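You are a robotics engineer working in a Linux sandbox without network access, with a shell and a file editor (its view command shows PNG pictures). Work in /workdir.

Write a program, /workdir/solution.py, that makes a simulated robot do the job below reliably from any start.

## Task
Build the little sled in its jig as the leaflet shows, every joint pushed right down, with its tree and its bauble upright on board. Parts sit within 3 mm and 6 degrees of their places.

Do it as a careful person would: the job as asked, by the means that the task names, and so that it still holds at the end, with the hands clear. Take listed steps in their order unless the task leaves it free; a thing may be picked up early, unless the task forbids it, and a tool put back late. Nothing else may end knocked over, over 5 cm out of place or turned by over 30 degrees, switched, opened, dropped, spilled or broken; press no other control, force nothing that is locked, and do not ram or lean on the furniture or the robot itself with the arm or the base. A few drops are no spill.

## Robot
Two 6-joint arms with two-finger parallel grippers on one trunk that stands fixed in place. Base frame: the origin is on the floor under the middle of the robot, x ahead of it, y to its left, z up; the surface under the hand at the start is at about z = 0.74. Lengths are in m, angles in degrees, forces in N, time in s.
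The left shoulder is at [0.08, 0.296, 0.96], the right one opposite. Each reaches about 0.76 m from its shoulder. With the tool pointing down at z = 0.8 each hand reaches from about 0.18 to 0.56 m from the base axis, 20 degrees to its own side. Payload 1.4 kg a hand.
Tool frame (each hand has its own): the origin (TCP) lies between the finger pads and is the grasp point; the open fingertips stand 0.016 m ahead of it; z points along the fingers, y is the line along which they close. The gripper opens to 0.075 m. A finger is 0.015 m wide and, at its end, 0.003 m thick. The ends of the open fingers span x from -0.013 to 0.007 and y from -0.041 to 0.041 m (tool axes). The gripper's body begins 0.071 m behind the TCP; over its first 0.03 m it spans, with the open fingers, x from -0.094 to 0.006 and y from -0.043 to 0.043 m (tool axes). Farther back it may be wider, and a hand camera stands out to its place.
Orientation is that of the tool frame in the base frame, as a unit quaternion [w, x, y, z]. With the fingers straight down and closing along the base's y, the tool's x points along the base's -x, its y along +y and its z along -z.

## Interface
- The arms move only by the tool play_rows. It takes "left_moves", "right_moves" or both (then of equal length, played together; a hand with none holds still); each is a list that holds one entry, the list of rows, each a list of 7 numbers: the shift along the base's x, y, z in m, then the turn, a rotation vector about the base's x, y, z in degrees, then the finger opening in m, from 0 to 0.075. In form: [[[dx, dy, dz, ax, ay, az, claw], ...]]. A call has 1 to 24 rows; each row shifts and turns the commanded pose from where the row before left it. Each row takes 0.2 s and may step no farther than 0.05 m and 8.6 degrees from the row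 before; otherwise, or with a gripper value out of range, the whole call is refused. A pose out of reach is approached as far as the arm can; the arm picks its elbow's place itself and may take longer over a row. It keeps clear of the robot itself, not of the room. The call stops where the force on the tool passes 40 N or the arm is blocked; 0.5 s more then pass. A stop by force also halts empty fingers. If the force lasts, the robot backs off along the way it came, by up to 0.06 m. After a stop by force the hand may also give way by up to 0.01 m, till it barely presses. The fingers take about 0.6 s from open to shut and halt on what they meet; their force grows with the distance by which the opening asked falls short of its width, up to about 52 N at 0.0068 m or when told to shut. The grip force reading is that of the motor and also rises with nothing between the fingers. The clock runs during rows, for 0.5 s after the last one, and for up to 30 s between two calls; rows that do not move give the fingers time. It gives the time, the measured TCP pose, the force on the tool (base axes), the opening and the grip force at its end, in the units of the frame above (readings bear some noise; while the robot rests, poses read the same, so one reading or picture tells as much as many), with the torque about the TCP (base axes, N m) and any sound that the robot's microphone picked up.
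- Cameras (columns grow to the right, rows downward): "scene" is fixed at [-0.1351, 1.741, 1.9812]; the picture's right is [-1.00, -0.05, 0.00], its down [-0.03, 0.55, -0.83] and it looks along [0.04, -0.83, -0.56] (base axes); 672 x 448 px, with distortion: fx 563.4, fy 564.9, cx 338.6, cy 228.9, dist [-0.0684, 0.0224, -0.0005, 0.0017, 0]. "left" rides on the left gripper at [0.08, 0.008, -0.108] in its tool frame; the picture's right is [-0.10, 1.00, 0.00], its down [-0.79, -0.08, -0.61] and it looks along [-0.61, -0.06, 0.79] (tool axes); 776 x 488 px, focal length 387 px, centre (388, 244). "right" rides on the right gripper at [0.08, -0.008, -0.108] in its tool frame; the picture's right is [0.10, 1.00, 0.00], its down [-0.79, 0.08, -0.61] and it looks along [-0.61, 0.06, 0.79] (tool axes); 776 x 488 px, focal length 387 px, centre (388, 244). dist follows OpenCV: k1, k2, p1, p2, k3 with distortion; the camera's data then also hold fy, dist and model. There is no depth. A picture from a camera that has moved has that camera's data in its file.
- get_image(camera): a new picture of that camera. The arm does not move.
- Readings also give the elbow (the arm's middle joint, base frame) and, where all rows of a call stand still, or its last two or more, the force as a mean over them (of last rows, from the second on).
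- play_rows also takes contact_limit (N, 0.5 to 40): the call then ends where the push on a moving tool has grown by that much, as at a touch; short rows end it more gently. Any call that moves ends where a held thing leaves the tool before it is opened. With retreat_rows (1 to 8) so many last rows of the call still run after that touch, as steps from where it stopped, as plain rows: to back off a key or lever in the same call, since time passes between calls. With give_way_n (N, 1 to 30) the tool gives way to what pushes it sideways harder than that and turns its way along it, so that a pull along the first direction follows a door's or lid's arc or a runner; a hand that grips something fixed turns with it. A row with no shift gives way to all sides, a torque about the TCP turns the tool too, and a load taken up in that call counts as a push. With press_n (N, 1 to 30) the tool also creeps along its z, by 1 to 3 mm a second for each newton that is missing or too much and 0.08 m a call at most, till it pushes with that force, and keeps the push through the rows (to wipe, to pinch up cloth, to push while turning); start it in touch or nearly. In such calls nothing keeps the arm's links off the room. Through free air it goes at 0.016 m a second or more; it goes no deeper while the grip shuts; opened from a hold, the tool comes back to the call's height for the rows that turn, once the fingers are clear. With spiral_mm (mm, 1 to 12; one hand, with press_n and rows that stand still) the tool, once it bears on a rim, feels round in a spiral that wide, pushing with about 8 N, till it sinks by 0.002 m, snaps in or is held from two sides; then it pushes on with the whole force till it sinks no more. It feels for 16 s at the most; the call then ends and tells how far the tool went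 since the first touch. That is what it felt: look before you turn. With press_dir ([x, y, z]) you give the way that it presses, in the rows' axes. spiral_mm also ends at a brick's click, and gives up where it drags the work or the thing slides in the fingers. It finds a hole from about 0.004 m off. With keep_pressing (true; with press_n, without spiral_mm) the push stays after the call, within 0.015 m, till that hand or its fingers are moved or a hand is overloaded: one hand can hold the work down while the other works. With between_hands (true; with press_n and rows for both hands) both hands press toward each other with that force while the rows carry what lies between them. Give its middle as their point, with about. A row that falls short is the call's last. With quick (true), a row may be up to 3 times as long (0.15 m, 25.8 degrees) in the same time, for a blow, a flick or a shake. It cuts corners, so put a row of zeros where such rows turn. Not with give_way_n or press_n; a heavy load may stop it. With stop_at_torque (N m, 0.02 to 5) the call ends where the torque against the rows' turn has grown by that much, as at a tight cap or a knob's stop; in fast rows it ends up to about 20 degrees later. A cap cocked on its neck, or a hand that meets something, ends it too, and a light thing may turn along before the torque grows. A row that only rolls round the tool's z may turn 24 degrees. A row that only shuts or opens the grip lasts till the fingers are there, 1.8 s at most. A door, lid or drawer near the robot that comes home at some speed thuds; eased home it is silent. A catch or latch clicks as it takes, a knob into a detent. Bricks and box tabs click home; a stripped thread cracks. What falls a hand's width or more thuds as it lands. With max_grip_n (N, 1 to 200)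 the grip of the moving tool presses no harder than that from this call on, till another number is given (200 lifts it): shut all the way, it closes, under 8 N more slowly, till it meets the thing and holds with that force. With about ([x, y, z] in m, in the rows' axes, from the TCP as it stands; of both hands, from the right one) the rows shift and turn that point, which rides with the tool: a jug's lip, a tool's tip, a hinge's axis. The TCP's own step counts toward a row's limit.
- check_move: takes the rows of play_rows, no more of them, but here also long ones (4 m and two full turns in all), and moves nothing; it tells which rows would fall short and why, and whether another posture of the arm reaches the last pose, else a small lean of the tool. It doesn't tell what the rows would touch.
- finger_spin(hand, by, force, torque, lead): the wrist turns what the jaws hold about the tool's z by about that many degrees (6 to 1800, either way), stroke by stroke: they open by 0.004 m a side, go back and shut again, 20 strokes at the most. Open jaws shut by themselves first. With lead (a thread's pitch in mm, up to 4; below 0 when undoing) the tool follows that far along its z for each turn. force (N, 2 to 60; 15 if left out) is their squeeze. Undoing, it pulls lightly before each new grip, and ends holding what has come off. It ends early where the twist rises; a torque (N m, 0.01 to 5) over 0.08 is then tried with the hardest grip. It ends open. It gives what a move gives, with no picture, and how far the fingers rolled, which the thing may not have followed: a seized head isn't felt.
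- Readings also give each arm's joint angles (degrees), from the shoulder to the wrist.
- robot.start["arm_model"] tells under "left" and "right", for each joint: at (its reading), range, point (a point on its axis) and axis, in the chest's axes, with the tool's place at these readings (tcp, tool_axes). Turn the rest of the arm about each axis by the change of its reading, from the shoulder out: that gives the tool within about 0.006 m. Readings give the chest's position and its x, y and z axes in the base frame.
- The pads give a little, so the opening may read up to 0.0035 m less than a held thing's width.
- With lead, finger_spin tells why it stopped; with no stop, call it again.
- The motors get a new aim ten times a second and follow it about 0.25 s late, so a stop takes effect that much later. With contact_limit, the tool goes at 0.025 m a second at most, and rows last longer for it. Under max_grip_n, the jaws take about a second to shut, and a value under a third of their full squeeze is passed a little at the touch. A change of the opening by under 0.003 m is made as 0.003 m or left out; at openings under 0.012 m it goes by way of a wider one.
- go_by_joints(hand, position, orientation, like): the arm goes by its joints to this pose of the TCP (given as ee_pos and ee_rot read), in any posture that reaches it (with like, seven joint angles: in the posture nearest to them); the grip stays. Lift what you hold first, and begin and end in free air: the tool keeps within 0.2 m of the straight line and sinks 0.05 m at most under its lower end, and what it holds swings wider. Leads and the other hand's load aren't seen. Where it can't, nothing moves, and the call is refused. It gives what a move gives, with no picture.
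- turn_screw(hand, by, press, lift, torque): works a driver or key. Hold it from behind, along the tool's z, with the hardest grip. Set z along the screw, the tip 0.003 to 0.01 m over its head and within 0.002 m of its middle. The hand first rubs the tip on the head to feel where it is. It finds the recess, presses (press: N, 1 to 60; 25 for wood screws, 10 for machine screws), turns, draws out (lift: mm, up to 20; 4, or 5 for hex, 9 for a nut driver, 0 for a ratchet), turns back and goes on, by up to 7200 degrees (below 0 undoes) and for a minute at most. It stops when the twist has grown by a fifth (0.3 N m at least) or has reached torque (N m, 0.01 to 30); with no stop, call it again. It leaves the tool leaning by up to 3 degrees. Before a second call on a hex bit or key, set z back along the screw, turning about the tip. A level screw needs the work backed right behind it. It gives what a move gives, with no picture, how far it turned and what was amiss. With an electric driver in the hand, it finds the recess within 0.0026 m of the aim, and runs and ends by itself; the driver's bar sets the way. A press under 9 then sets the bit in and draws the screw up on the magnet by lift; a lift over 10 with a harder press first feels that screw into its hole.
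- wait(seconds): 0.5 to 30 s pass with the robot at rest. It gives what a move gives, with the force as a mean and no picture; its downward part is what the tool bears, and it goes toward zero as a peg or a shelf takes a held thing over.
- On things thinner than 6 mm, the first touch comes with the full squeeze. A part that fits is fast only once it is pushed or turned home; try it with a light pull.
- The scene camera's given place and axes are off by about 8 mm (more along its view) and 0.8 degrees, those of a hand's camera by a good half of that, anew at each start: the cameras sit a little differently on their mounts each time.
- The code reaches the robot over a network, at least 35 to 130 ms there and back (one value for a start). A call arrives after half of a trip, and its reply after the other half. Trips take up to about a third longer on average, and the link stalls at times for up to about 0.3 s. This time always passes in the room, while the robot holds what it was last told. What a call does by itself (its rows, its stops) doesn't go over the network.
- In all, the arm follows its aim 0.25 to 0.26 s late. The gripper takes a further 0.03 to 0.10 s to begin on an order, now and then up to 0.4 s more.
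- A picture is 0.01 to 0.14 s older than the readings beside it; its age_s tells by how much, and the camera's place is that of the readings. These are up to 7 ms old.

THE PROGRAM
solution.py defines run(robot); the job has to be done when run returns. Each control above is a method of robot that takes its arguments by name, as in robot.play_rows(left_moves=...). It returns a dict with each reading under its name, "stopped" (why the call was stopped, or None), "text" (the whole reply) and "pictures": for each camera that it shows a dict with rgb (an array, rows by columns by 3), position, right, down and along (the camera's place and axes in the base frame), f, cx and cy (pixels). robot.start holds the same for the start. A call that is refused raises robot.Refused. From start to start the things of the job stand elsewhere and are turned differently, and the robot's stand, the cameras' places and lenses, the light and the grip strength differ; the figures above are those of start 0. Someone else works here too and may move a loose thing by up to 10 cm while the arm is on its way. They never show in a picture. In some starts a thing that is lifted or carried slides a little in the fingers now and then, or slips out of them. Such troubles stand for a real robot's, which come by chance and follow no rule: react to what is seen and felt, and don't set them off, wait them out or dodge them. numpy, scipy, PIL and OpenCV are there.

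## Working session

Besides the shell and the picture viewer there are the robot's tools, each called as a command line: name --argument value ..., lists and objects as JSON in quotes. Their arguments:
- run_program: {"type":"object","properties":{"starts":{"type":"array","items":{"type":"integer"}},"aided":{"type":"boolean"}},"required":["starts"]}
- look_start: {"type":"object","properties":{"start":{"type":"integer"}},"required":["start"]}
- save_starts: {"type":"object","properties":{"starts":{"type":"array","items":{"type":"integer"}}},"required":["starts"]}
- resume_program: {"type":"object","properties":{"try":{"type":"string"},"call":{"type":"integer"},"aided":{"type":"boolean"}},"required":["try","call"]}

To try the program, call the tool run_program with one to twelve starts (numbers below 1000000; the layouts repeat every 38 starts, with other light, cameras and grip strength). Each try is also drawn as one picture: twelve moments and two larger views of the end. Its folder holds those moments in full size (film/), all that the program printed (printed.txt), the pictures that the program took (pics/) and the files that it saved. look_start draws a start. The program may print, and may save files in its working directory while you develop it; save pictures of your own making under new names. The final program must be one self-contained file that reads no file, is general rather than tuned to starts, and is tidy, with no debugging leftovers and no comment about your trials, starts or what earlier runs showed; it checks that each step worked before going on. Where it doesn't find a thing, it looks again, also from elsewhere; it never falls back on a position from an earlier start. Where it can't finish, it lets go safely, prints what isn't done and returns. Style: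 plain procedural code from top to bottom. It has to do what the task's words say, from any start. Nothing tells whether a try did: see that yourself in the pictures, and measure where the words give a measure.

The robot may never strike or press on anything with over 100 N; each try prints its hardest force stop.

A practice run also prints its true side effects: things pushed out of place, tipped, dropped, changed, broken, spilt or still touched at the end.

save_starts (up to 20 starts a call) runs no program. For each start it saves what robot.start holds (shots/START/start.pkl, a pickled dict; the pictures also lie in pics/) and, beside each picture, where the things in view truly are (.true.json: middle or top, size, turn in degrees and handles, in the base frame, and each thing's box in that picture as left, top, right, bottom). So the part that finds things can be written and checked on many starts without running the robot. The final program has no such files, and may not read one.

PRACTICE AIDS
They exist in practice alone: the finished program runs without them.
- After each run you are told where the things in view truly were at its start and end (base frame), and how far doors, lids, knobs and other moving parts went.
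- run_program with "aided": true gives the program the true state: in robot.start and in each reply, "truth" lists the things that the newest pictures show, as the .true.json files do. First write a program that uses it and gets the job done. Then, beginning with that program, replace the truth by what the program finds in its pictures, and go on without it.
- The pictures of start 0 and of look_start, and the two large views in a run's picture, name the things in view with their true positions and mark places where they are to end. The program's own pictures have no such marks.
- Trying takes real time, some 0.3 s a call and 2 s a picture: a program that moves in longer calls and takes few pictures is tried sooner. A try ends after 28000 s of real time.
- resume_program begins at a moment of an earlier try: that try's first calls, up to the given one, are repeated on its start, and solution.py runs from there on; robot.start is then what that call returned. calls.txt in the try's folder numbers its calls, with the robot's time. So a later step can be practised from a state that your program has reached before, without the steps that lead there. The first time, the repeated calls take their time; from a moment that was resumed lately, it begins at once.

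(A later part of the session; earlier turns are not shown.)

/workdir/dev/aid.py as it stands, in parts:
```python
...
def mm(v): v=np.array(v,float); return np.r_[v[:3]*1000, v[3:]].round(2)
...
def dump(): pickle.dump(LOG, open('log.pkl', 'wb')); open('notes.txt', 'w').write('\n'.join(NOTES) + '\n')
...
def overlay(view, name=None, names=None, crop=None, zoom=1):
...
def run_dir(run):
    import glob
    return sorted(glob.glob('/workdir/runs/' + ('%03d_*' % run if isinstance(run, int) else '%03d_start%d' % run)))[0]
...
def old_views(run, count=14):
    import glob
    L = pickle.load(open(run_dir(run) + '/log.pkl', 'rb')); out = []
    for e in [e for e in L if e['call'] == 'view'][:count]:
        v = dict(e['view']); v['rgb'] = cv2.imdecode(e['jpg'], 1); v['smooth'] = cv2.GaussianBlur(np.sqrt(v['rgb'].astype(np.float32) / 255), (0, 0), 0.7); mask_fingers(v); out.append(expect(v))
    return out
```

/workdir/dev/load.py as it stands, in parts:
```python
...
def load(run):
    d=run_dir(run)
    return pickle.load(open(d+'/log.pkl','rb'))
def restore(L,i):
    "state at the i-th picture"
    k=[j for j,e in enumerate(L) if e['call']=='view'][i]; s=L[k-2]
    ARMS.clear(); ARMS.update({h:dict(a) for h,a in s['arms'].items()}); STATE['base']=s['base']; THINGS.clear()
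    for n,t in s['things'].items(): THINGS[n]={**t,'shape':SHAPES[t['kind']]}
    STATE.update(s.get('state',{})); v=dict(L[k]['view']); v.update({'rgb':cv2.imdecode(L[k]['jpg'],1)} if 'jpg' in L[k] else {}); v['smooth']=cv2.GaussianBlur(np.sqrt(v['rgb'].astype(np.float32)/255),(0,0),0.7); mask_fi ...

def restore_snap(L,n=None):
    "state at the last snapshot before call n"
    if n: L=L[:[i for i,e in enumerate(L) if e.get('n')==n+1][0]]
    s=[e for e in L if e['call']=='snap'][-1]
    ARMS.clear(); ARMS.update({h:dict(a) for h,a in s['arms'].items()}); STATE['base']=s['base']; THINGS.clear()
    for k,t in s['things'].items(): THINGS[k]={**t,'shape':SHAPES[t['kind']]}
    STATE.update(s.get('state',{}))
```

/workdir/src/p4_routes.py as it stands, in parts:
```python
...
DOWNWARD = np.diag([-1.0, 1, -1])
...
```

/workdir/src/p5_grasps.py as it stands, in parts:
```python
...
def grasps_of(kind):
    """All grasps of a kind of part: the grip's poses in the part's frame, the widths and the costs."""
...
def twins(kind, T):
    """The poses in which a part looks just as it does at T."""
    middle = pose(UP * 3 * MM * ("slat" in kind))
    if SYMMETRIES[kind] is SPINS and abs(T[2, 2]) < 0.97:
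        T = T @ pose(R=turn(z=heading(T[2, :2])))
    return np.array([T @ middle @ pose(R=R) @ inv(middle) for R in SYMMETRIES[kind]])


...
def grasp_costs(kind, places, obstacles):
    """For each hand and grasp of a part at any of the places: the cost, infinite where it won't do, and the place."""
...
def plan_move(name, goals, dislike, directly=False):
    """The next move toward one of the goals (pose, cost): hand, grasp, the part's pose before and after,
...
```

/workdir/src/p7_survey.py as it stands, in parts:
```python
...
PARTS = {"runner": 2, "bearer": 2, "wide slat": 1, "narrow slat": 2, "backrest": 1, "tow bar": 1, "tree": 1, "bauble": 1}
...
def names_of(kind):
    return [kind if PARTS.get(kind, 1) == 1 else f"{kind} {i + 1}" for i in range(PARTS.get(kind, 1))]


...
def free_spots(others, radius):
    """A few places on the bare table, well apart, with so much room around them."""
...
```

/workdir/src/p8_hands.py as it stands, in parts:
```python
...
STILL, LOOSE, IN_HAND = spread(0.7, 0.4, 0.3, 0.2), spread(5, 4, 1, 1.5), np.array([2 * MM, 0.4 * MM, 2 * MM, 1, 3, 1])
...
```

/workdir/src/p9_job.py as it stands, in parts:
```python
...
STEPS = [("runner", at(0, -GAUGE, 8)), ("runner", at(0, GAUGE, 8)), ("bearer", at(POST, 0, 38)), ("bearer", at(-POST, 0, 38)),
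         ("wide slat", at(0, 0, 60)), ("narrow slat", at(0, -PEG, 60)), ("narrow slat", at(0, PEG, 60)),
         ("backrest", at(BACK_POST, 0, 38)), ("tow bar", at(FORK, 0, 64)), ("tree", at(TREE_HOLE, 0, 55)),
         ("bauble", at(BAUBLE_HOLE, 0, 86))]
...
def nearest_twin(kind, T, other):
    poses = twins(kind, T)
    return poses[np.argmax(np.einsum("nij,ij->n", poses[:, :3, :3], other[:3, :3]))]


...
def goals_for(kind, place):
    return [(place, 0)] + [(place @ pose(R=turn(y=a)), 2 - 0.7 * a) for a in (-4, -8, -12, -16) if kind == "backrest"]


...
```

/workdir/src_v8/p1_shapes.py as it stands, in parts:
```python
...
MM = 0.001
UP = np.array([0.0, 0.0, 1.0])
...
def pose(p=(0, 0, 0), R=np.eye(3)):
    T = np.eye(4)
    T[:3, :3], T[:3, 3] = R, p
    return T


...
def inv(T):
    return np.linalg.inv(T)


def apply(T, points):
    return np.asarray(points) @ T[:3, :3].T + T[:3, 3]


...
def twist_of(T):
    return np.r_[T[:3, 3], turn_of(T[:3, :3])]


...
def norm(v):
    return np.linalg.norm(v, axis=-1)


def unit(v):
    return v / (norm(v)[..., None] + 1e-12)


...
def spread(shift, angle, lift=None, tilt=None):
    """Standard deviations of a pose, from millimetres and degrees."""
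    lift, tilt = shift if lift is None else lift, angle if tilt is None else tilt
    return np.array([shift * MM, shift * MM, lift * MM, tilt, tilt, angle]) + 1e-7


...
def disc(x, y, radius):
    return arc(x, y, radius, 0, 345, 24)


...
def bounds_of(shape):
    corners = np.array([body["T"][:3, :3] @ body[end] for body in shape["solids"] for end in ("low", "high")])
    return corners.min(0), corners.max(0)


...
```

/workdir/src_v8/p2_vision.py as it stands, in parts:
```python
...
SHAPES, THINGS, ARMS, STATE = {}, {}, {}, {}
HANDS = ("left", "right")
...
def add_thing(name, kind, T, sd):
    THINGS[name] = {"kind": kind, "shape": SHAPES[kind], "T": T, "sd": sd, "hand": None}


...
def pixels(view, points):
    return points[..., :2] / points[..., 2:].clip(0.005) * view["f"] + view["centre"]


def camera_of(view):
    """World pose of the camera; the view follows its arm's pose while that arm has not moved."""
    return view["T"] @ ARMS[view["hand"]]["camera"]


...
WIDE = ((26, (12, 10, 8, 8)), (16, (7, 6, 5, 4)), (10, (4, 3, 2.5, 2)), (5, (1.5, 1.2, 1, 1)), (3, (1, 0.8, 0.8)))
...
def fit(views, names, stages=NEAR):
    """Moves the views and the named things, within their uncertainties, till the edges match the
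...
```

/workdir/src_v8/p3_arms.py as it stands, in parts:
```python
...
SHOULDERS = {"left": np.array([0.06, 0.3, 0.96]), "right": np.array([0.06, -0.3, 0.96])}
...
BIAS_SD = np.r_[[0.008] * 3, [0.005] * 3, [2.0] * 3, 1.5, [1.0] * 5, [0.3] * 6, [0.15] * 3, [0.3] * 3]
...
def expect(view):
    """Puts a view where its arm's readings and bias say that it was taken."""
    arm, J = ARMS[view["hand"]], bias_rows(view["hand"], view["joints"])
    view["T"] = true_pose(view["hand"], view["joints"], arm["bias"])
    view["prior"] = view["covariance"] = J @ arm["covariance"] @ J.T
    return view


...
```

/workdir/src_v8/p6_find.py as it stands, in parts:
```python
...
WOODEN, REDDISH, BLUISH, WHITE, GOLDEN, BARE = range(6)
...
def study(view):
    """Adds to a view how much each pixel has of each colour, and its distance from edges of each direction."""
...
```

View /workdir/pics/caps.png

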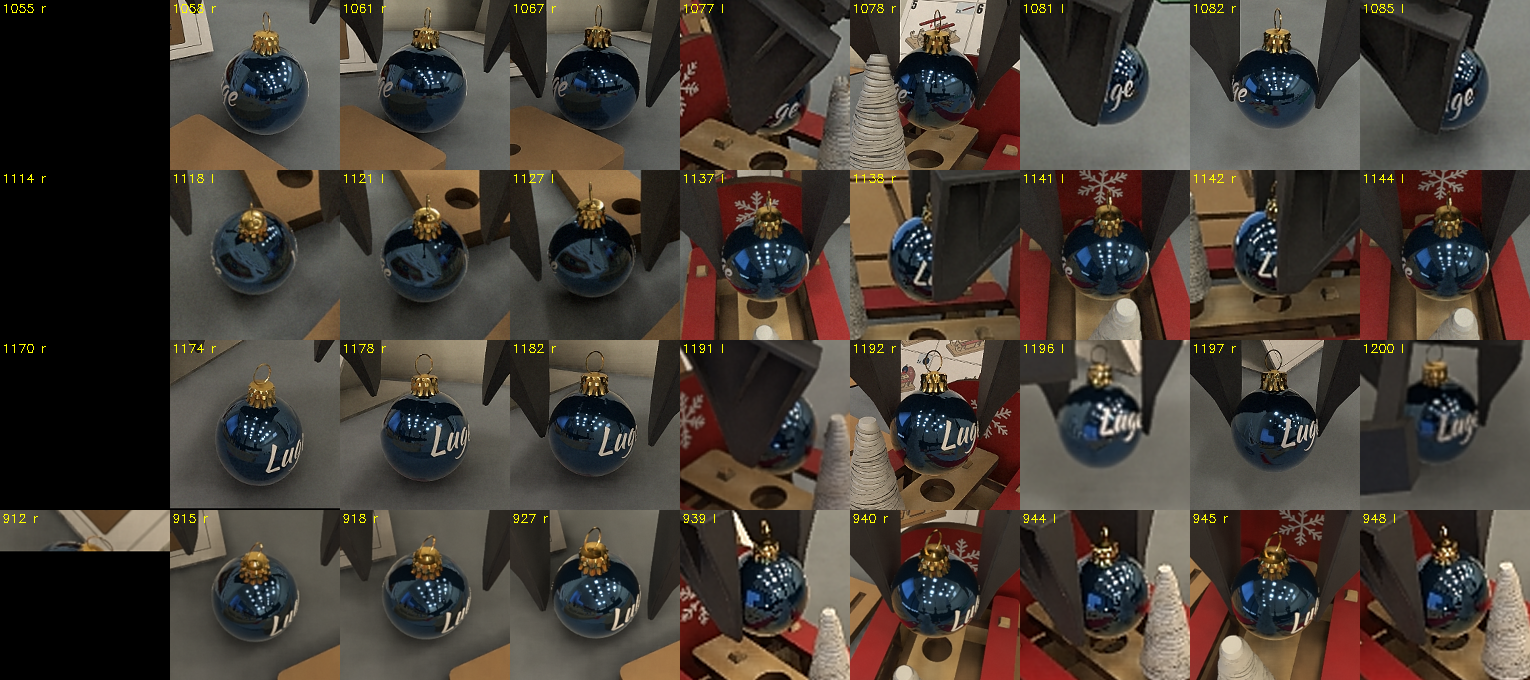

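```bash
cd /workdir && cat > dev/t62.py <<'E'
exec(open('/workdir/dev/load.py').read())
# collect views of the untouched bauble (truth: upright) and the seated one
data=[]
for start in (40,49,41,69,38,43,48):
    L=load((49,start)); views=[j for j,e in enumerate(L) if e['call']=='view']
    notes=open(run_dir((49,start))+'/notes.txt').read().splitlines()
    first=[int(l.split()[0]) for l in notes if 'bauble plan' in l]; first=first[0] if first else 10**6
    grab=[int(l.split()[0]) for l in notes if l.split()[1:2]==['width'] and int(l.split()[0])>first]; grab=grab[0] if grab else 10**6
    restore_snap(L,40); T0=THINGS['bauble']['T'].copy(); count=0
    for i,j in enumerate(views):
        n=L[j-1].get('n',0)
        if n>=grab: break
        if 32<n<first and i%5: continue
        v=restore(L,i)
        if n<=32: restore_snap(L,40); expect(v)
        P=apply(inv(camera_of(v)),T0[:3,3]); uv=pixels(v,P)
        if P[2]<0.1 or P[2]>0.42 or not (60<uv[0]<716 and 60<uv[1]<428) or not v['free'][int(uv[1]),int(uv[0])]: continue
        THINGS['bauble']['T']=T0; THINGS['bauble']['sd']=spread(4,0.01,1); v['prior']=np.diag(spread(0.01,0.01)**2)
        sh,c=fit([v],['bauble'],WIDE[1:])['bauble']
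        if sh<0.5 or c<45: continue
        study(v); data.append(dict(start=start,n=n,C=inv(camera_of(v))@pose(THINGS['bauble']['T'][:3,3]),view={k:v[k] for k in ('rgb','f','centre','free','hand')},gold=v['colours'][GOLDEN],grey=ARMS[v['hand']]['grey'])); count+=1
    print(start,count,first,grab)
pickle.dump(data,open('/workdir/dev/caps.pkl','wb'))
E
python3 dev/t62.py
```

```text
40 10 1055 1070
49 15 1114 1131
41 12 1170 1186
69 14 912 934
38 4 1000000 1000000
43 23 1000000 1000000
48 15 1000000 1000000
```

```bash
cd /workdir && cat > dev/t63.py <<'E'
exec(open('/workdir/dev/load.py').read())
data=pickle.load(open('/workdir/dev/caps.pkl','rb'))
tiles=[]
for d in data[::3][:30]:
    v=d['view']; P=apply(d['C'],UP*0.026); uv=pixels(v,P); r=0.025*v['f']/P[2]
    M=np.array([[-75/r,0,75+uv[0]*75/r],[0,-75/r,75+uv[1]*75/r]])
    im=cv2.warpAffine(v['rgb'][...,::-1],M,(150,150),flags=cv2.INTER_CUBIC); g=cv2.warpAffine(d['gold'],M,(150,150),flags=cv2.INTER_NEAREST)
    g=cv2.cvtColor(g,cv2.COLOR_GRAY2BGR)
    pts=np.array([(x,y,z) for z,rr in((21.3,7.5),(30,6.3)) for x,y in disc(0,0,rr)])*MM
    q=pixels(v,apply(d['C'],pts))@M[:,:2].T+M[:,2]
    for a in (im,g): cv2.polylines(a,[cv2.convexHull(q.astype(np.int32))],True,(0,0,255),1)
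    cv2.putText(im,'%d %d'%(d['start'],d['n']),(2,12),0,0.4,(0,255,255)); tiles.append(np.vstack([im,g]))
tiles+=[tiles[0]*0]*(30-len(tiles))
cv2.imwrite('/workdir/pics/caps2.png',np.vstack([np.hstack(tiles[i:i+10]) for i in (0,10,20)]))
E
python3 dev/t63.py
```

```text
(no output)
```

View /workdir/pics/caps2.png

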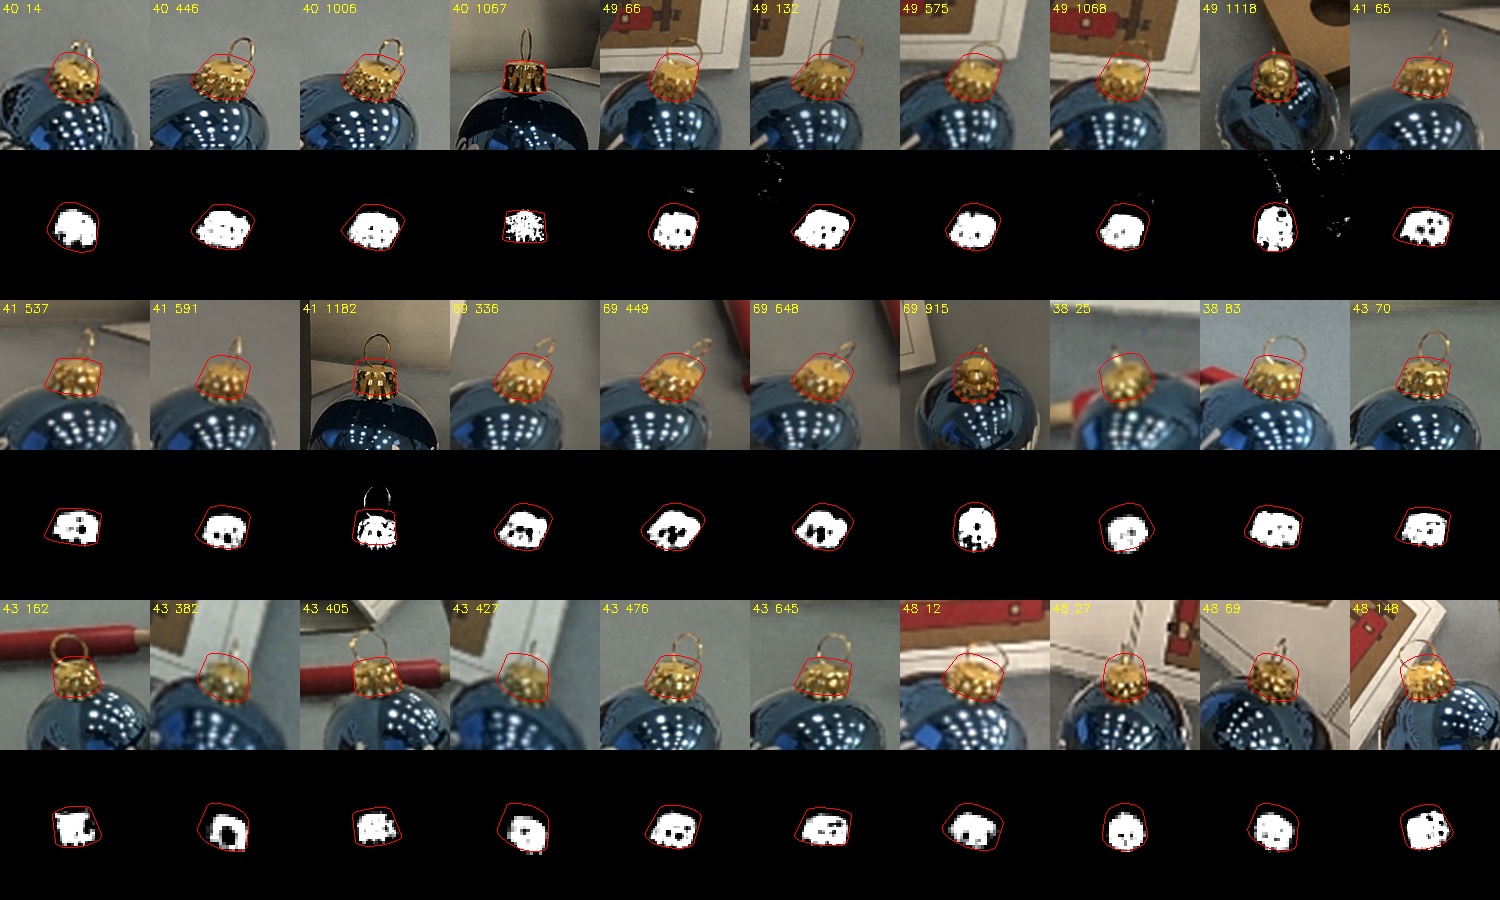

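```bash
cd /workdir && cat > dev/t64.py <<'E'
exec(open('/workdir/dev/load.py').read())
data=pickle.load(open('/workdir/dev/caps.pkl','rb'))
def blob(d,sig,close):
    v=d['view']; z=d['C'][2,3]; size=v['f']*MM/z
    k=int(close*size)*2+1
    g=cv2.morphologyEx(d['gold'],cv2.MORPH_CLOSE,cv2.getStructuringElement(cv2.MORPH_ELLIPSE,(k,k)))
    return cv2.GaussianBlur(g.astype(np.float32)/255,(0,0),sig*size)
g=np.arange(-20,20.1,0.5); A=np.array([(a,b,0) for a in g for b in g]); D=Rotation.from_rotvec(A,degrees=True).apply(UP)
def scores(d,B,h):
    uv=pixels(d['view'],apply(d['C'],D*h*MM)).astype(np.float32)
    from scipy.ndimage import map_coordinates
    return map_coordinates(B,uv.T[::-1],order=3,prefilter=False)
for sig,close,h in ((4,2,24.6),(4,2,24),(4,2,25.2),(4,1,24.6),(4,3,24.6),(3,2,24.6),(5,2,24.6)):
    S=[scores(d,blob(d,sig,close),h) for d in data]
    side=[];fore=[];dips=[]
    for d,s in zip(data,S):
        e=D[(60*s-0.5*(norm(A)/10)**2).argmax()]; cam=inv(d['C'])[:3,3]; f=unit(cam*(1,1,0))
        fore.append(np.degrees(e@f)); side.append(np.degrees(e@np.cross(UP,f))); dips.append(np.degrees(np.arcsin(unit(cam)[2])))
    side,fore,dips=map(np.array,(side,fore,dips)); hi=dips>35
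    pair=[]
    for i in range(len(data)):
        for j in range(i):
            a,b=(unit(inv(data[k]['C'])[:3,3]) for k in (i,j))
            if data[i]['start']==data[j]['start'] and a@b<0.8: pair.append(norm(A[(60*(S[i]+S[j])-0.5*(norm(A)/10)**2).argmax()]))
    print(sig,close,h,'side %.1f±%.1f fore(high) %.1f±%.1f fore(low) %.1f±%.1f pairs med %.1f 90%% %.1f max %.1f peak %.2f'%(side.mean(),side.std(),fore[hi].mean(),fore[hi].std(),fore[~hi].mean(),fore[~hi].std(),np.median(pair),np.percentile(pair,90),max(pair),np.mean([s.max() for s in S])),hi.sum(),len(pair))
E
python3 dev/t64.py
```

```text
4 2 24.6 side 0.7±1.1 fore(high) 1.9±1.9 fore(low) 0.2±2.7 pairs med 2.0 90% 3.2 max 5.3 peak 0.74 25 251
4 2 24 side 0.7±1.2 fore(high) 0.5±1.9 fore(low) -2.4±2.7 pairs med 2.0 90% 3.8 max 6.4 peak 0.74 25 251
4 2 25.2 side 0.6±1.1 fore(high) 3.3±1.9 fore(low) 2.7±2.5 pairs med 2.1 90% 3.2 max 4.6 peak 0.74 25 251
4 1 24.6 side 0.5±1.3 fore(high) 1.5±2.1 fore(low) -0.2±2.7 pairs med 2.1 90% 3.5 max 6.0 peak 0.70 25 251
4 3 24.6 side 0.7±1.1 fore(high) 1.9±1.9 fore(low) 0.3±2.6 pairs med 1.8 90% 3.0 max 4.3 peak 0.75 25 251
3 2 24.6 side 0.7±1.2 fore(high) 1.9±2.0 fore(low) -0.1±3.0 pairs med 2.1 90% 3.5 max 6.4 peak 0.89 25 251
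5 2 24.6 side 0.6±1.1 fore(high) 1.8±1.7 fore(low) 0.3±2.4 pairs med 1.8 90% 3.0 max 4.5 peak 0.59 25 251
```

```bash
cd /workdir && python3 dev/n.py 49 69 905 1020 420 | grep -v "pick\|drive\|straight" ; ls runs/049_start69/film; grep -n "^9[6-9][0-9]\|^10[0-9][0-9]" runs/049_start69/calls.txt | head -3
```

```text
912 sled r2(0.3 0.0 -0.3 -0.1 -0.0 0.0|0.9) r1(-0.1 0.1 0.0 1.0 -0.3 0.0|0.8) b1(-0.0 -0.3 0.2 0.5 0.1 0.1|0.7) b2(0.0 -0.3 -0.0 -0.0 0.6 0.3|0.8) wt(0.3 -0.3 0.2 0.8 -0.3 -0.0|0.9) bt(-0.0 -0.5 0.2 0.6 -0.3 0.0|0.9) n2(-0.0 -0.6 1.5 0.4 -1.3 -0.3|0.8) te(0.0 -0.7 1.0 -0.0 -0.1 -0.0|0.9) n1(0.4 -0.4 0.6 0.4 -0.4 -0.1|0.9) tr(0.1 -0.6 -0.7 -0.5 -0.3 0.4|0.9)
912 FAULT [] ['narrow slat 2']
912 bauble plan ('right', True, '1.0', '45') [19.5 -0.1 92.0 0.4 -5.0 10.0]
934 width 0.0437 11.3 [0.7 -0.9 -3.4 -0.5 0.9 -0.5]
940 held bauble 0.79 [-0.6 -0.1 -1.1 0.6 -3.6 -0.1]
945 over bauble 0.70 miss [0.2 0.1 -0.7 1.4 -0.1 0.0]
947 down [0.4 0.6 6.6 -0.0 -0.1 0.0]
949 feel [0.0 0.0 1.5] [1.6 -0.2 6.4] [2.6 -1.4 -0.2] [-0.2 -0.7 0.7] [0.5 -0.6 0.3] [-0.1 0.3 -0.3] 0.66
952 feel [0.0 0.0 1.5] [0.9 -0.7 0.9] [-4.5 3.0 -0.3] [-0.2 -0.8 0.7] [0.2 -0.7 0.4] [-0.2 0.6 -0.1] 0.69
972 sled r2(0.4 -0.1 -0.2 -0.8 -0.1 -0.0|0.9) r1(-0.1 0.1 -0.1 0.5 -0.2 -0.0|0.8) b1(0.1 0.1 -0.1 0.1 0.0 0.3|0.7) b2(0.0 0.1 0.2 -0.4 0.8 0.3|0.8) wt(0.3 0.3 0.0 0.6 0.1 -0.1|0.9) bt(0.2 0.1 -0.2 0.1 -0.4 0.1|0.9) n2(0.0 0.1 1.0 0.2 -0.8 -0.2|0.7) te(0.3 0.1 0.6 0.3 0.3 0.0|0.8) n1(0.4 0.3 0.9 0.2 -0.0 -0.1|0.9) tr(0.2 0.1 -0.3 -0.8 -0.2 0.3|0.9) be(1.7 0.0 0.6 -23.9 -33.4 4.4|0.4)
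972 FAULT [] ['narrow slat 2', 'bauble']
972 narrow slat 2 again ('left', '17.6')
986 width 0.0189 54.8 [-0.5 0.6 -0.0 0.2 -0.0 0.5]
1010 sled r2(0.1 0.0 -0.3 -1.2 -0.2 -0.0|0.9) r1(-0.9 0.0 -0.1 -0.3 -0.1 -0.0|0.8) b1(-0.4 0.6 -0.2 -0.1 -0.0 0.4|0.8) b2(-0.5 0.5 0.6 -0.8 0.9 0.3|0.8) wt(-0.1 1.0 0.2 0.1 0.4 -0.1|0.9) bt(-0.2 0.5 -0.3 -0.1 -0.5 0.2|0.9) te(-0.3 1.1 1.2 -0.4 -0.0 0.0|0.8) n1(0.1 0.8 0.9 0.1 0.8 -0.2|0.9) tr(-0.3 0.9 0.4 -1.3 -0.2 0.2|0.9) be(-0.7 2.3 0.1 -83.0 11.9 -1.3|0.3) n2(-0.5 0.9 -0.2 -0.1 0.1 -0.5|0.8)
1010 FAULT [] ['narrow slat 1', 'bauble']
1010 narrow slat 1 again None
1016 sled r2(0.1 0.1 -0.3 -1.2 -0.1 -0.1|0.9) r1(-0.6 0.1 -0.1 -0.3 -0.2 -0.1|0.8) b1(-0.4 0.4 -0.2 -0.2 0.1 0.5|0.8) b2(-0.3 0.7 0.5 -0.8 0.8 0.3|0.8) wt(0.0 1.0 0.2 0.1 0.4 -0.2|0.9) bt(-0.2 0.4 -0.4 -0.2 -0.4 0.1|0.9) te(-0.1 0.9 1.2 -0.5 0.0 0.0|0.8) tr(-0.3 0.9 0.2 -1.4 -0.3 0.3|0.9) be(0.3 1.5 0.7 5.7 -29.6 -0.3|0.3) n2(-0.4 0.9 -0.3 -0.2 0.1 -0.5|0.8) n1(0.2 0.8 0.9 0.1 0.8 -0.3|0.9)
1016 FAULT [] ['bauble', 'narrow slat 1']
1018 FIN ['bauble does not sit right', 'narrow slat 1 does not sit right'] 2579
00_0s.png
01_40s.png
02_100s.png
03_141s.png
04_196s.png
05_271s.png
06_379s.png
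07_520s.png
08_718s.png
09_840s.png
10_984s.png
11_1141s.png
960:960 1058.5 s get_image
961:961 1060.8 s play_rows
962:962 1062.2 s play_rows
```

View /workdir/runs/049_start69/sled_11_0.jpg

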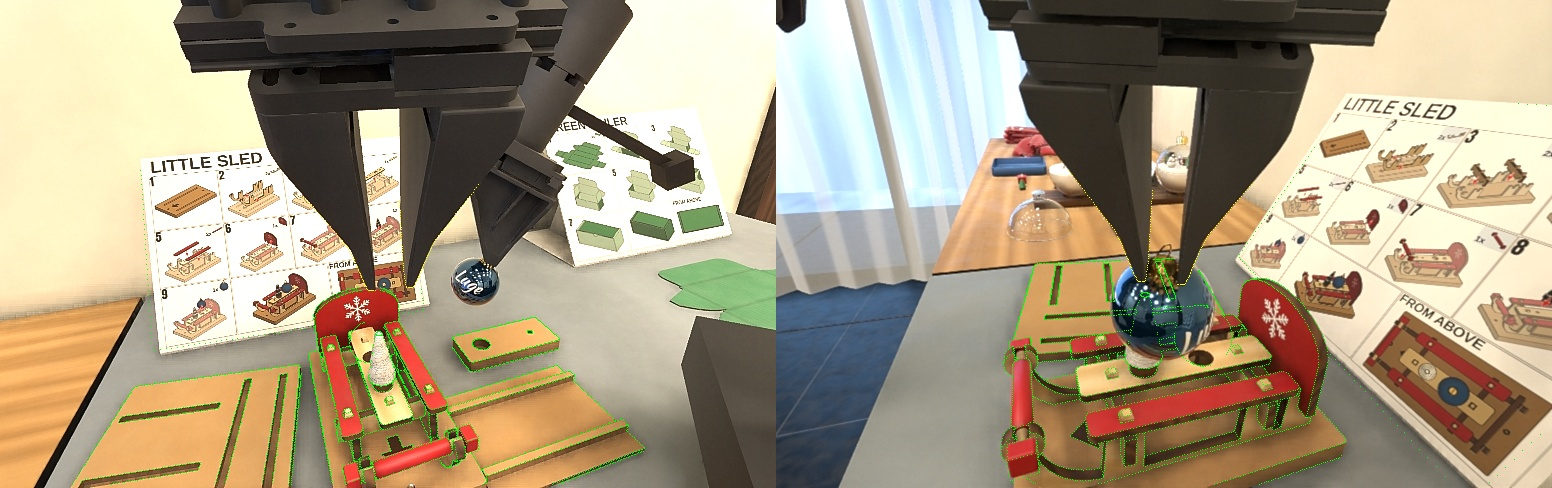

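```bash
cd /workdir && cat > dev/plan.py <<'E'
exec(open('/workdir/dev/load.py').read())
def surveyed(run):
    L=load(run); notes=open(run_dir(run)+'/notes.txt').read().splitlines()
    n=int([l for l in notes if 'survey' in l][0].split()[0])
    restore_snap(L,n+8); STATE['built']={}
    for a in ARMS.values(): a['holds']=None
    for t in THINGS.values(): t['hand']=None
    STATE['views']=old_views(run)
def simulate(verbose=False):
    out=[]
    for kind,place in STEPS:
        left=[n for n in names_of(kind) if n not in STATE['built'] and n in THINGS]
        if not left: out.append(kind[:4]+':MISSING'); add_thing([n for n in names_of(kind) if n not in THINGS][0],kind,place,STILL); STATE['built'][[n for n in names_of(kind) if n not in STATE['built']][0]]=place; continue
        left.sort(key=lambda n:norm(THINGS[n]['T'][:3,3]-place[:3,3])); name=left[0]; s=kind[:4]+':'
        for i in range(4):
            m=plan_move(name,goals_for(kind,place),0)
            if not m: s+='NONE'; break
            s+='%s%.0f'%(m['hand'][0],m['cost']); THINGS[name]['T']=m['to']
            if verbose: print(name,m['hand'],m['cost'],mm(twist_of(inv(STATE['base'])@m['from']@m['grasp']@pose(R=DOWNWARD))),mm(twist_of(inv(STATE['base'])@m['to']@m['grasp']@pose(R=DOWNWARD))),m['width'])
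            if m['final']:
                a=np.degrees(np.arccos(min(1,m['to'][:3,2]@place[:3,2])))
                if kind=='backrest' and a>1: s+='t%.0f'%a
                break
        THINGS[name]['T']=nearest_twin(kind,place,THINGS[name]['T']); STATE['built'][name]=place; out.append(s)
    return out
if __name__=='__main__' and len(sys.argv)>1:
    for a in sys.argv[1:]:
        run=tuple(map(int,a.split(':'))); t0=time.time(); surveyed(run)
        print(a,'L%d'%(run[1]%38),mm(twist_of(inv(STATE['base'])))[[0,1,5]].round(),*simulate(),'%.0fs'%(time.time()-t0),flush=True)
E
(python3 dev/plan.py 49:38 49:40 49:41 49:43 > /tmp/a.txt 2>&1 &  python3 dev/plan.py 49:46 49:48 49:49 49:69 > /tmp/b.txt 2>&1; wait); cat /tmp/a.txt /tmp/b.txt; ls runs | awk -F_ '{print $1}' | uniq -c | awk '$1>1' | tr '\n' ' '
```

```text
49:38 L0 [521. 130.   0.] runn:l2 runn:l2 bear:NONE bear:l1 wide:l3 narr:l2 narr:l5 back:l10t8 tow :NONE tree:r7 baub:r6 83s
49:40 L2 [480. 130.  -0.] runn:l1 runn:l1 bear:l2 bear:l1 wide:l2 narr:l2 narr:l3 back:l3 tow :l6 tree:r3 baub:r4 102s
49:41 L3 [467.  80.  -0.] runn:l2 runn:l1 bear:l3 bear:l1 wide:l3 narr:l2 narr:r5 back:l2 tow :r3 tree:r2 baub:r3 93s
49:43 L5 [469.  81.   0.] runn:l2 runn:l2 bear:l2 bear:l2 wide:l2 narr:l2 narr:l3 back:NONE tow :r5 tree:r2 baub:r3 106s
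49:46 L8 [417. 133.   1.] runn:l1 runn:l1 bear:l1 bear:MISSING wide:l1 narr:l2 narr:l2 back:l1 tow :l4 tree:r2 baub:MISSING 89s
49:48 L10 [468.  76.  -0.] runn:l1 runn:l1 bear:l3 bear:NONE wide:l3 narr:l2 narr:r5 back:l2 tow :r2 tree:r3 baub:r4 96s
49:49 L11 [421. 189.   0.] runn:l1 runn:l1 bear:l1 bear:l2 wide:l1 narr:l2 narr:l2 back:l1 tow :l3 tree:r3 baub:l1 114s
49:69 L31 [ 461. -276.  -45.] runn:r1 runn:r4 bear:r5 bear:r2 wide:r1 narr:r2 narr:r2 back:r5 tow :r3 tree:r1 baub:r1 92s
     10 014       2 016       3 031       4 043       8 049 
```

```bash
cd /workdir && cat > dev/t65.py <<'E'
exec(open('/workdir/dev/plan.py').read().split("if __name__")[0])
def draw(tag):
    im=np.full((420,640,3),255,'u1'); B=inv(STATE['base'])
    px=lambda P:np.c_[320-P[:,1]*480+0,420-(P[:,0]-0.05)*480].astype(int)
    for n,t in THINGS.items():
        for u,v in px(apply(B@t['T'],t['shape']['point'])):
            if 0<=u<640 and 0<=v<420: im[v,u]=(0,0,200) if t['kind'] in PARTS else (120,120,120)
    for h in HANDS: cv2.circle(im,tuple(px(SHOULDERS[h][None])[0]),4,(0,150,0),-1)
    cv2.putText(im,tag,(4,16),0,0.5,(0,0,0)); return im
T=[]
for s in (38,43,48,46): surveyed((49,s)); T.append(draw(str(s)))
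cv2.imwrite('/workdir/pics/lay.png',np.vstack([np.hstack(T[:2]),np.hstack(T[2:])]))
E
python3 dev/t65.py
```

```text
(no output)
```

View /workdir/pics/lay.png

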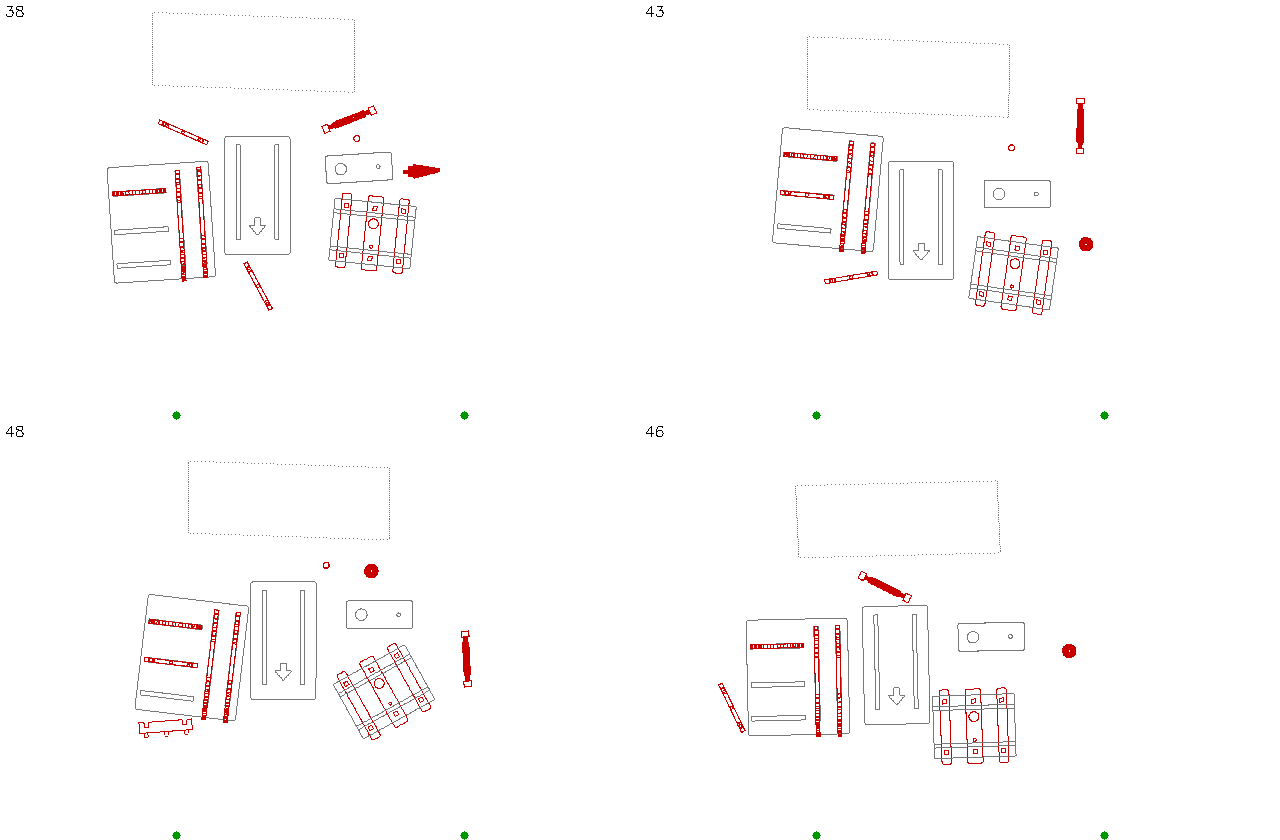

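```bash
cd /workdir && cat > dev/t66.py <<'E'
exec(open('/workdir/dev/plan.py').read().split("if __name__")[0])
def why(run,name):
    surveyed(run); t=THINGS[name]; kind=t['kind']; print(run,name,mm(twist_of(inv(STATE['base'])@t['T'])))
    grasps,widths,base=grasps_of(kind); others=[n for n in THINGS if n!=name]
    P=twins(kind,t['T'])
    c,_=grasp_costs(kind,P,()); print(' free',np.isfinite(c).sum(),c.min())
    for n in others:
        d,_=grasp_costs(kind,P,[n])
        if np.isfinite(d).sum()<np.isfinite(c).sum(): print('  with',n,np.isfinite(d).sum())
    d,pl=grasp_costs(kind,P,others); print(' all',np.isfinite(d).sum(),d.min())
    for k in np.argsort(d if np.isfinite(d).any() else c)[:4]:
        g=k%len(grasps); print('   ',HANDS[k//len(grasps)],round(c[k],1),round(d[k],1),widths[g],'grip in part',mm(twist_of(grasps[g]))[:3],'ahead',grasps[g][:3,2].round(2),'close',grasps[g][:3,1].round(2))
    if np.isfinite(d).any(): print(' spots',np.round(apply(inv(STATE['base']),np.array(free_spots(others,norm(np.subtract(*bounds_of(SHAPES[kind])))/2+0.025)).reshape(-1,3)),2))
surveyed((49,38)); far=max(names_of('bearer'),key=lambda n:THINGS[n]['T'][0,3]); why((49,38),far); why((49,38),'tow bar')
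why((49,43),'backrest')
surveyed((49,48)); lying=min(names_of('bearer'),key=lambda n:THINGS[n]['T'][2,2]); why((49,48),lying)
E
python3 dev/t66.py
```

```text
(49, 38) bearer 1 [649.31 285.24 739.85  -0.38   0.27 156.34]
 free 26 1.3939027276172407
  with rack 24
  with backrest 0
 all 0 inf
    left 1.4 inf 0.008 grip in part [ 9.    0.   42.59] ahead [-0.5   0.   -0.87] close [-0. -1. -0.]
    left 1.4 inf 0.008 grip in part [-9.    0.   42.59] ahead [ 0.5   0.   -0.87] close [0. 1. 0.]
    left 1.4 inf 0.008 grip in part [-8.    0.   40.86] ahead [ 0.5   0.   -0.87] close [0. 1. 0.]
    left 1.4 inf 0.008 grip in part [ 8.    0.   40.86] ahead [-0.5   0.   -0.87] close [-0. -1. -0.]
(49, 38) tow bar [675.83 -60.89 747.26   0.15  -0.59  21.38]
 free 12 8.271762724529747
  with jig 4
  with leaflet 4
  with rack 4
  with ornament rack 4
  with wide slat 4
  with narrow slat 1 4
  with narrow slat 2 4
  with slat rest 4
  with runner 1 4
  with runner 2 4
  with backrest 4
  with bearer 1 4
  with bearer 2 4
  with bauble 0
  with tree 4
 all 0 inf
    right 8.3 inf 0.0132 grip in part [ 8.86  3.13 15.35] ahead [-0.49 -0.17 -0.85] close [ 0.87  0.   -0.5 ]
    right 8.3 inf 0.0132 grip in part [-8.86 -3.13 15.35] ahead [ 0.49  0.17 -0.85] close [-0.87 -0.   -0.5 ]
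    right 8.3 inf 0.0132 grip in part [  8.86  -3.13 -15.35] ahead [-0.49  0.17  0.85] close [0.87 0.   0.5 ]
    right 8.3 inf 0.0132 grip in part [ -8.86   3.13 -15.35] ahead [ 0.49 -0.17  0.85] close [-0.87 -0.    0.5 ]
(49, 43) backrest [598.8  311.64 743.36   0.18  -0.09  -5.08]
 free 0 inf
 all 0 inf
    left inf inf 0.008 grip in part [ 0.  0. 58.] ahead [0. 0. 1.] close [1. 0. 0.]
    left inf inf 0.008 grip in part [ 0.  0. 54.] ahead [0. 0. 1.] close [1. 0. 0.]
    left inf inf 0.008 grip in part [ 0.  0. 50.] ahead [0. 0. 1.] close [1. 0. 0.]
    left inf inf 0.008 grip in part [ 0.  0. 48.] ahead [0. 0. 1.] close [1. 0. 0.]
(49, 48) bearer 2 [ 297.96  322.43  743.98  125.39    4.84 -124.84]
 free 6 1.3951833187724554
  with jig 0
  with leaflet 0
  with rack 0
  with ornament rack 0
  with wide slat 0
  with narrow slat 1 0
  with narrow slat 2 0
  with slat rest 0
  with runner 1 0
  with runner 2 0
  with backrest 0
  with bearer 1 0
  with tow bar 0
  with bauble 0
  with tree 0
 all 0 inf
    left 1.4 inf 0.008 grip in part [-16.91   0.    33.16] ahead [ 0.94  0.   -0.34] close [-0. -1. -0.]
    left 1.4 inf 0.008 grip in part [16.91  0.   33.16] ahead [-0.94  0.   -0.34] close [0. 1. 0.]
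    left 2.0 inf 0.008 grip in part [16.31  0.   34.61] ahead [-0.91  0.   -0.42] close [0. 1. 0.]
    left 2.0 inf 0.008 grip in part [-16.31   0.    34.61] ahead [ 0.91  0.   -0.42] close [-0. -1. -0.]
```

```bash
cd /workdir && cat runs/049_start46/printed.txt | head -5 | cut -c1-600; tail -12 runs/049_start46/notes.txt | cut -c1-260; cat > dev/t67.py <<'E'
exec(open('/workdir/dev/plan.py').read().split("if __name__")[0])
run=tuple(map(int,sys.argv[1].split(':'))); surveyed(run)
for h in HANDS: print(h,(ARMS[h]['bias']/BIAS_SD).round(1))
ims=[cv2.resize(overlay(v),None,fx=0.5,fy=0.5,interpolation=cv2.INTER_AREA) for v in STATE['views']]
ims+=[ims[0]*0]*(16-len(ims))
cv2.imwrite('/workdir/pics/sv.png',np.vstack([np.hstack(ims[i:i+4]) for i in range(0,16,4)]))
E
python3 dev/t67.py 49:46; ls dev | tr '\n' ' '
```

```text
leaflet 0.84 rack 0.77/58s orna 0.97/72s wide 0.85/65s narr 0.85/12s narr 0.83/12s slat 0.86/1s runn 0.80/2s runn 0.76/149s back 0.85/1s bear 0.71/77s bear 0.58/60s tow  0.86/3s baub 0.36/1s tree 0.87/9s 
190    drive [1.9 -2.0 -11.8] 3 [-1.8 2.8 13.6] [0.6 0.6 0.1] [0.1 0.2 -3.7] [-0.8 0.2 -3.4] 0.88 
193    drive [1.9 -2.0 -14.6] 3 [-1.4 2.7 10.4] [0.5 0.6 0.1] [0.1 0.2 -3.7] [-0.8 0.2 -3.7] 0.87 
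196    drive [0.0 -1.9 -14.6] 1 [-1.4 2.7 8.9] [-0.2 0.5 0.3] [0.0 0.1 -3.6] [-0.8 0.2 -3.7] 0.87 
199    drive [2.8 -1.9 -14.6] 1 [-1.3 2.7 8.8] [-0.1 0.9 0.5] [0.1 0.1 -3.6] [-0.8 0.2 -3.7] 0.85 
202    drive [3.2 -1.9 -17.9] 3 [0.2 1.5 0.4] [-0.0 0.5 0.2] [0.0 0.1 -2.4] [0.1 0.1 -2.8] 0.81 
205    drive [0.6 -1.1 -17.9] 1 [0.2 1.4 0.3] [0.0 0.2 0.2] [0.0 0.1 -2.3] [0.1 0.1 -2.8] 0.81 
208    drive [0.7 -1.0 -21.6] 3 [0.2 0.1 0.1] [0.1 0.3 0.2] [0.0 -0.1 -0.4] [0.2 0.0 -0.9] 0.82 
211    drive [0.9 -0.1 -28.0] 1 [0.2 0.1 -0.0] [0.1 0.0 0.1] [0.1 -0.1 0.1] [0.2 -0.0 -0.8] 0.81 
214    straighten 0 [0.2 0.0 0.1] [0.1 -0.4 0.1] [0.0 -0.1 0.1] [0.1 0.0 -0.8] 0.82 
222 sled r2(-0.4 0.2 -0.3 0.0 0.1 0.0|0.8) r1(-0.4 0.0 -0.2 -0.1 0.0 -0.0|0.8) b1(-0.2 0.3 -0.0 0.0 -0.3 0.1|0.8)
243 bearer 2 plan False False
245 FIN ['bearer not fitted', 'wide slat not fitted', 'narrow slat not fitted', 'narrow slat not fitted', 'backrest not fitted', 'tow bar not fitted', 'tree not fitted', 'bauble not fitted'] 1073
left [ 0.1 -0.4 -0.1 -0.2  0.  -0.5  0.1 -0.3  1.1  1.  -0.1 -0.2  1.8 -1.1  0.6 -0.   0.2  0.4  1.   0.  -0.   0.1 -0.4 -0.3  0.5  0.   0.2]
right [ 0.2 -0.7 -0.4 -0.6  0.1 -0.8 -0.  -0.4  0.5  0.2 -0.5 -0.2 -0.2  2.   0.3  0.   0.3  0.1  0.4  0.1  0.   0.  -0.  -0.   0.   0.   0. ]
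aid.py ba.py ba1.pkl ba2.pkl ba3.pkl cache.py caps.pkl core0.py fr.py fr2.py fr3.py jig0.npy jig10.npy jig13.npy jig14.npy jig19.npy jig25.npy jig3.npy jig31.npy jig34.npy jig7.npy kin.py lay.py lib0.py load.py m.py n.py plan.py plan1.py shapes0.py t1.py t10.py t11.py t12.py t13.py t2.py t20.py t21.py t22.py t23.py t24.py t3.py t30.py t31.py t32.py t33.py t34.py t35.py t36.py t37.py t4.py t40.py t41.py t42.py t43.py t44.py t45.py t46.py t5.py t50.py t51.py t52.py t53.py t54.py t6.py t60.py t61.py t62.py t63.py t64.py t65.py t66.py t67.py t7.py t8.py t9.py two.sh util.py 
```

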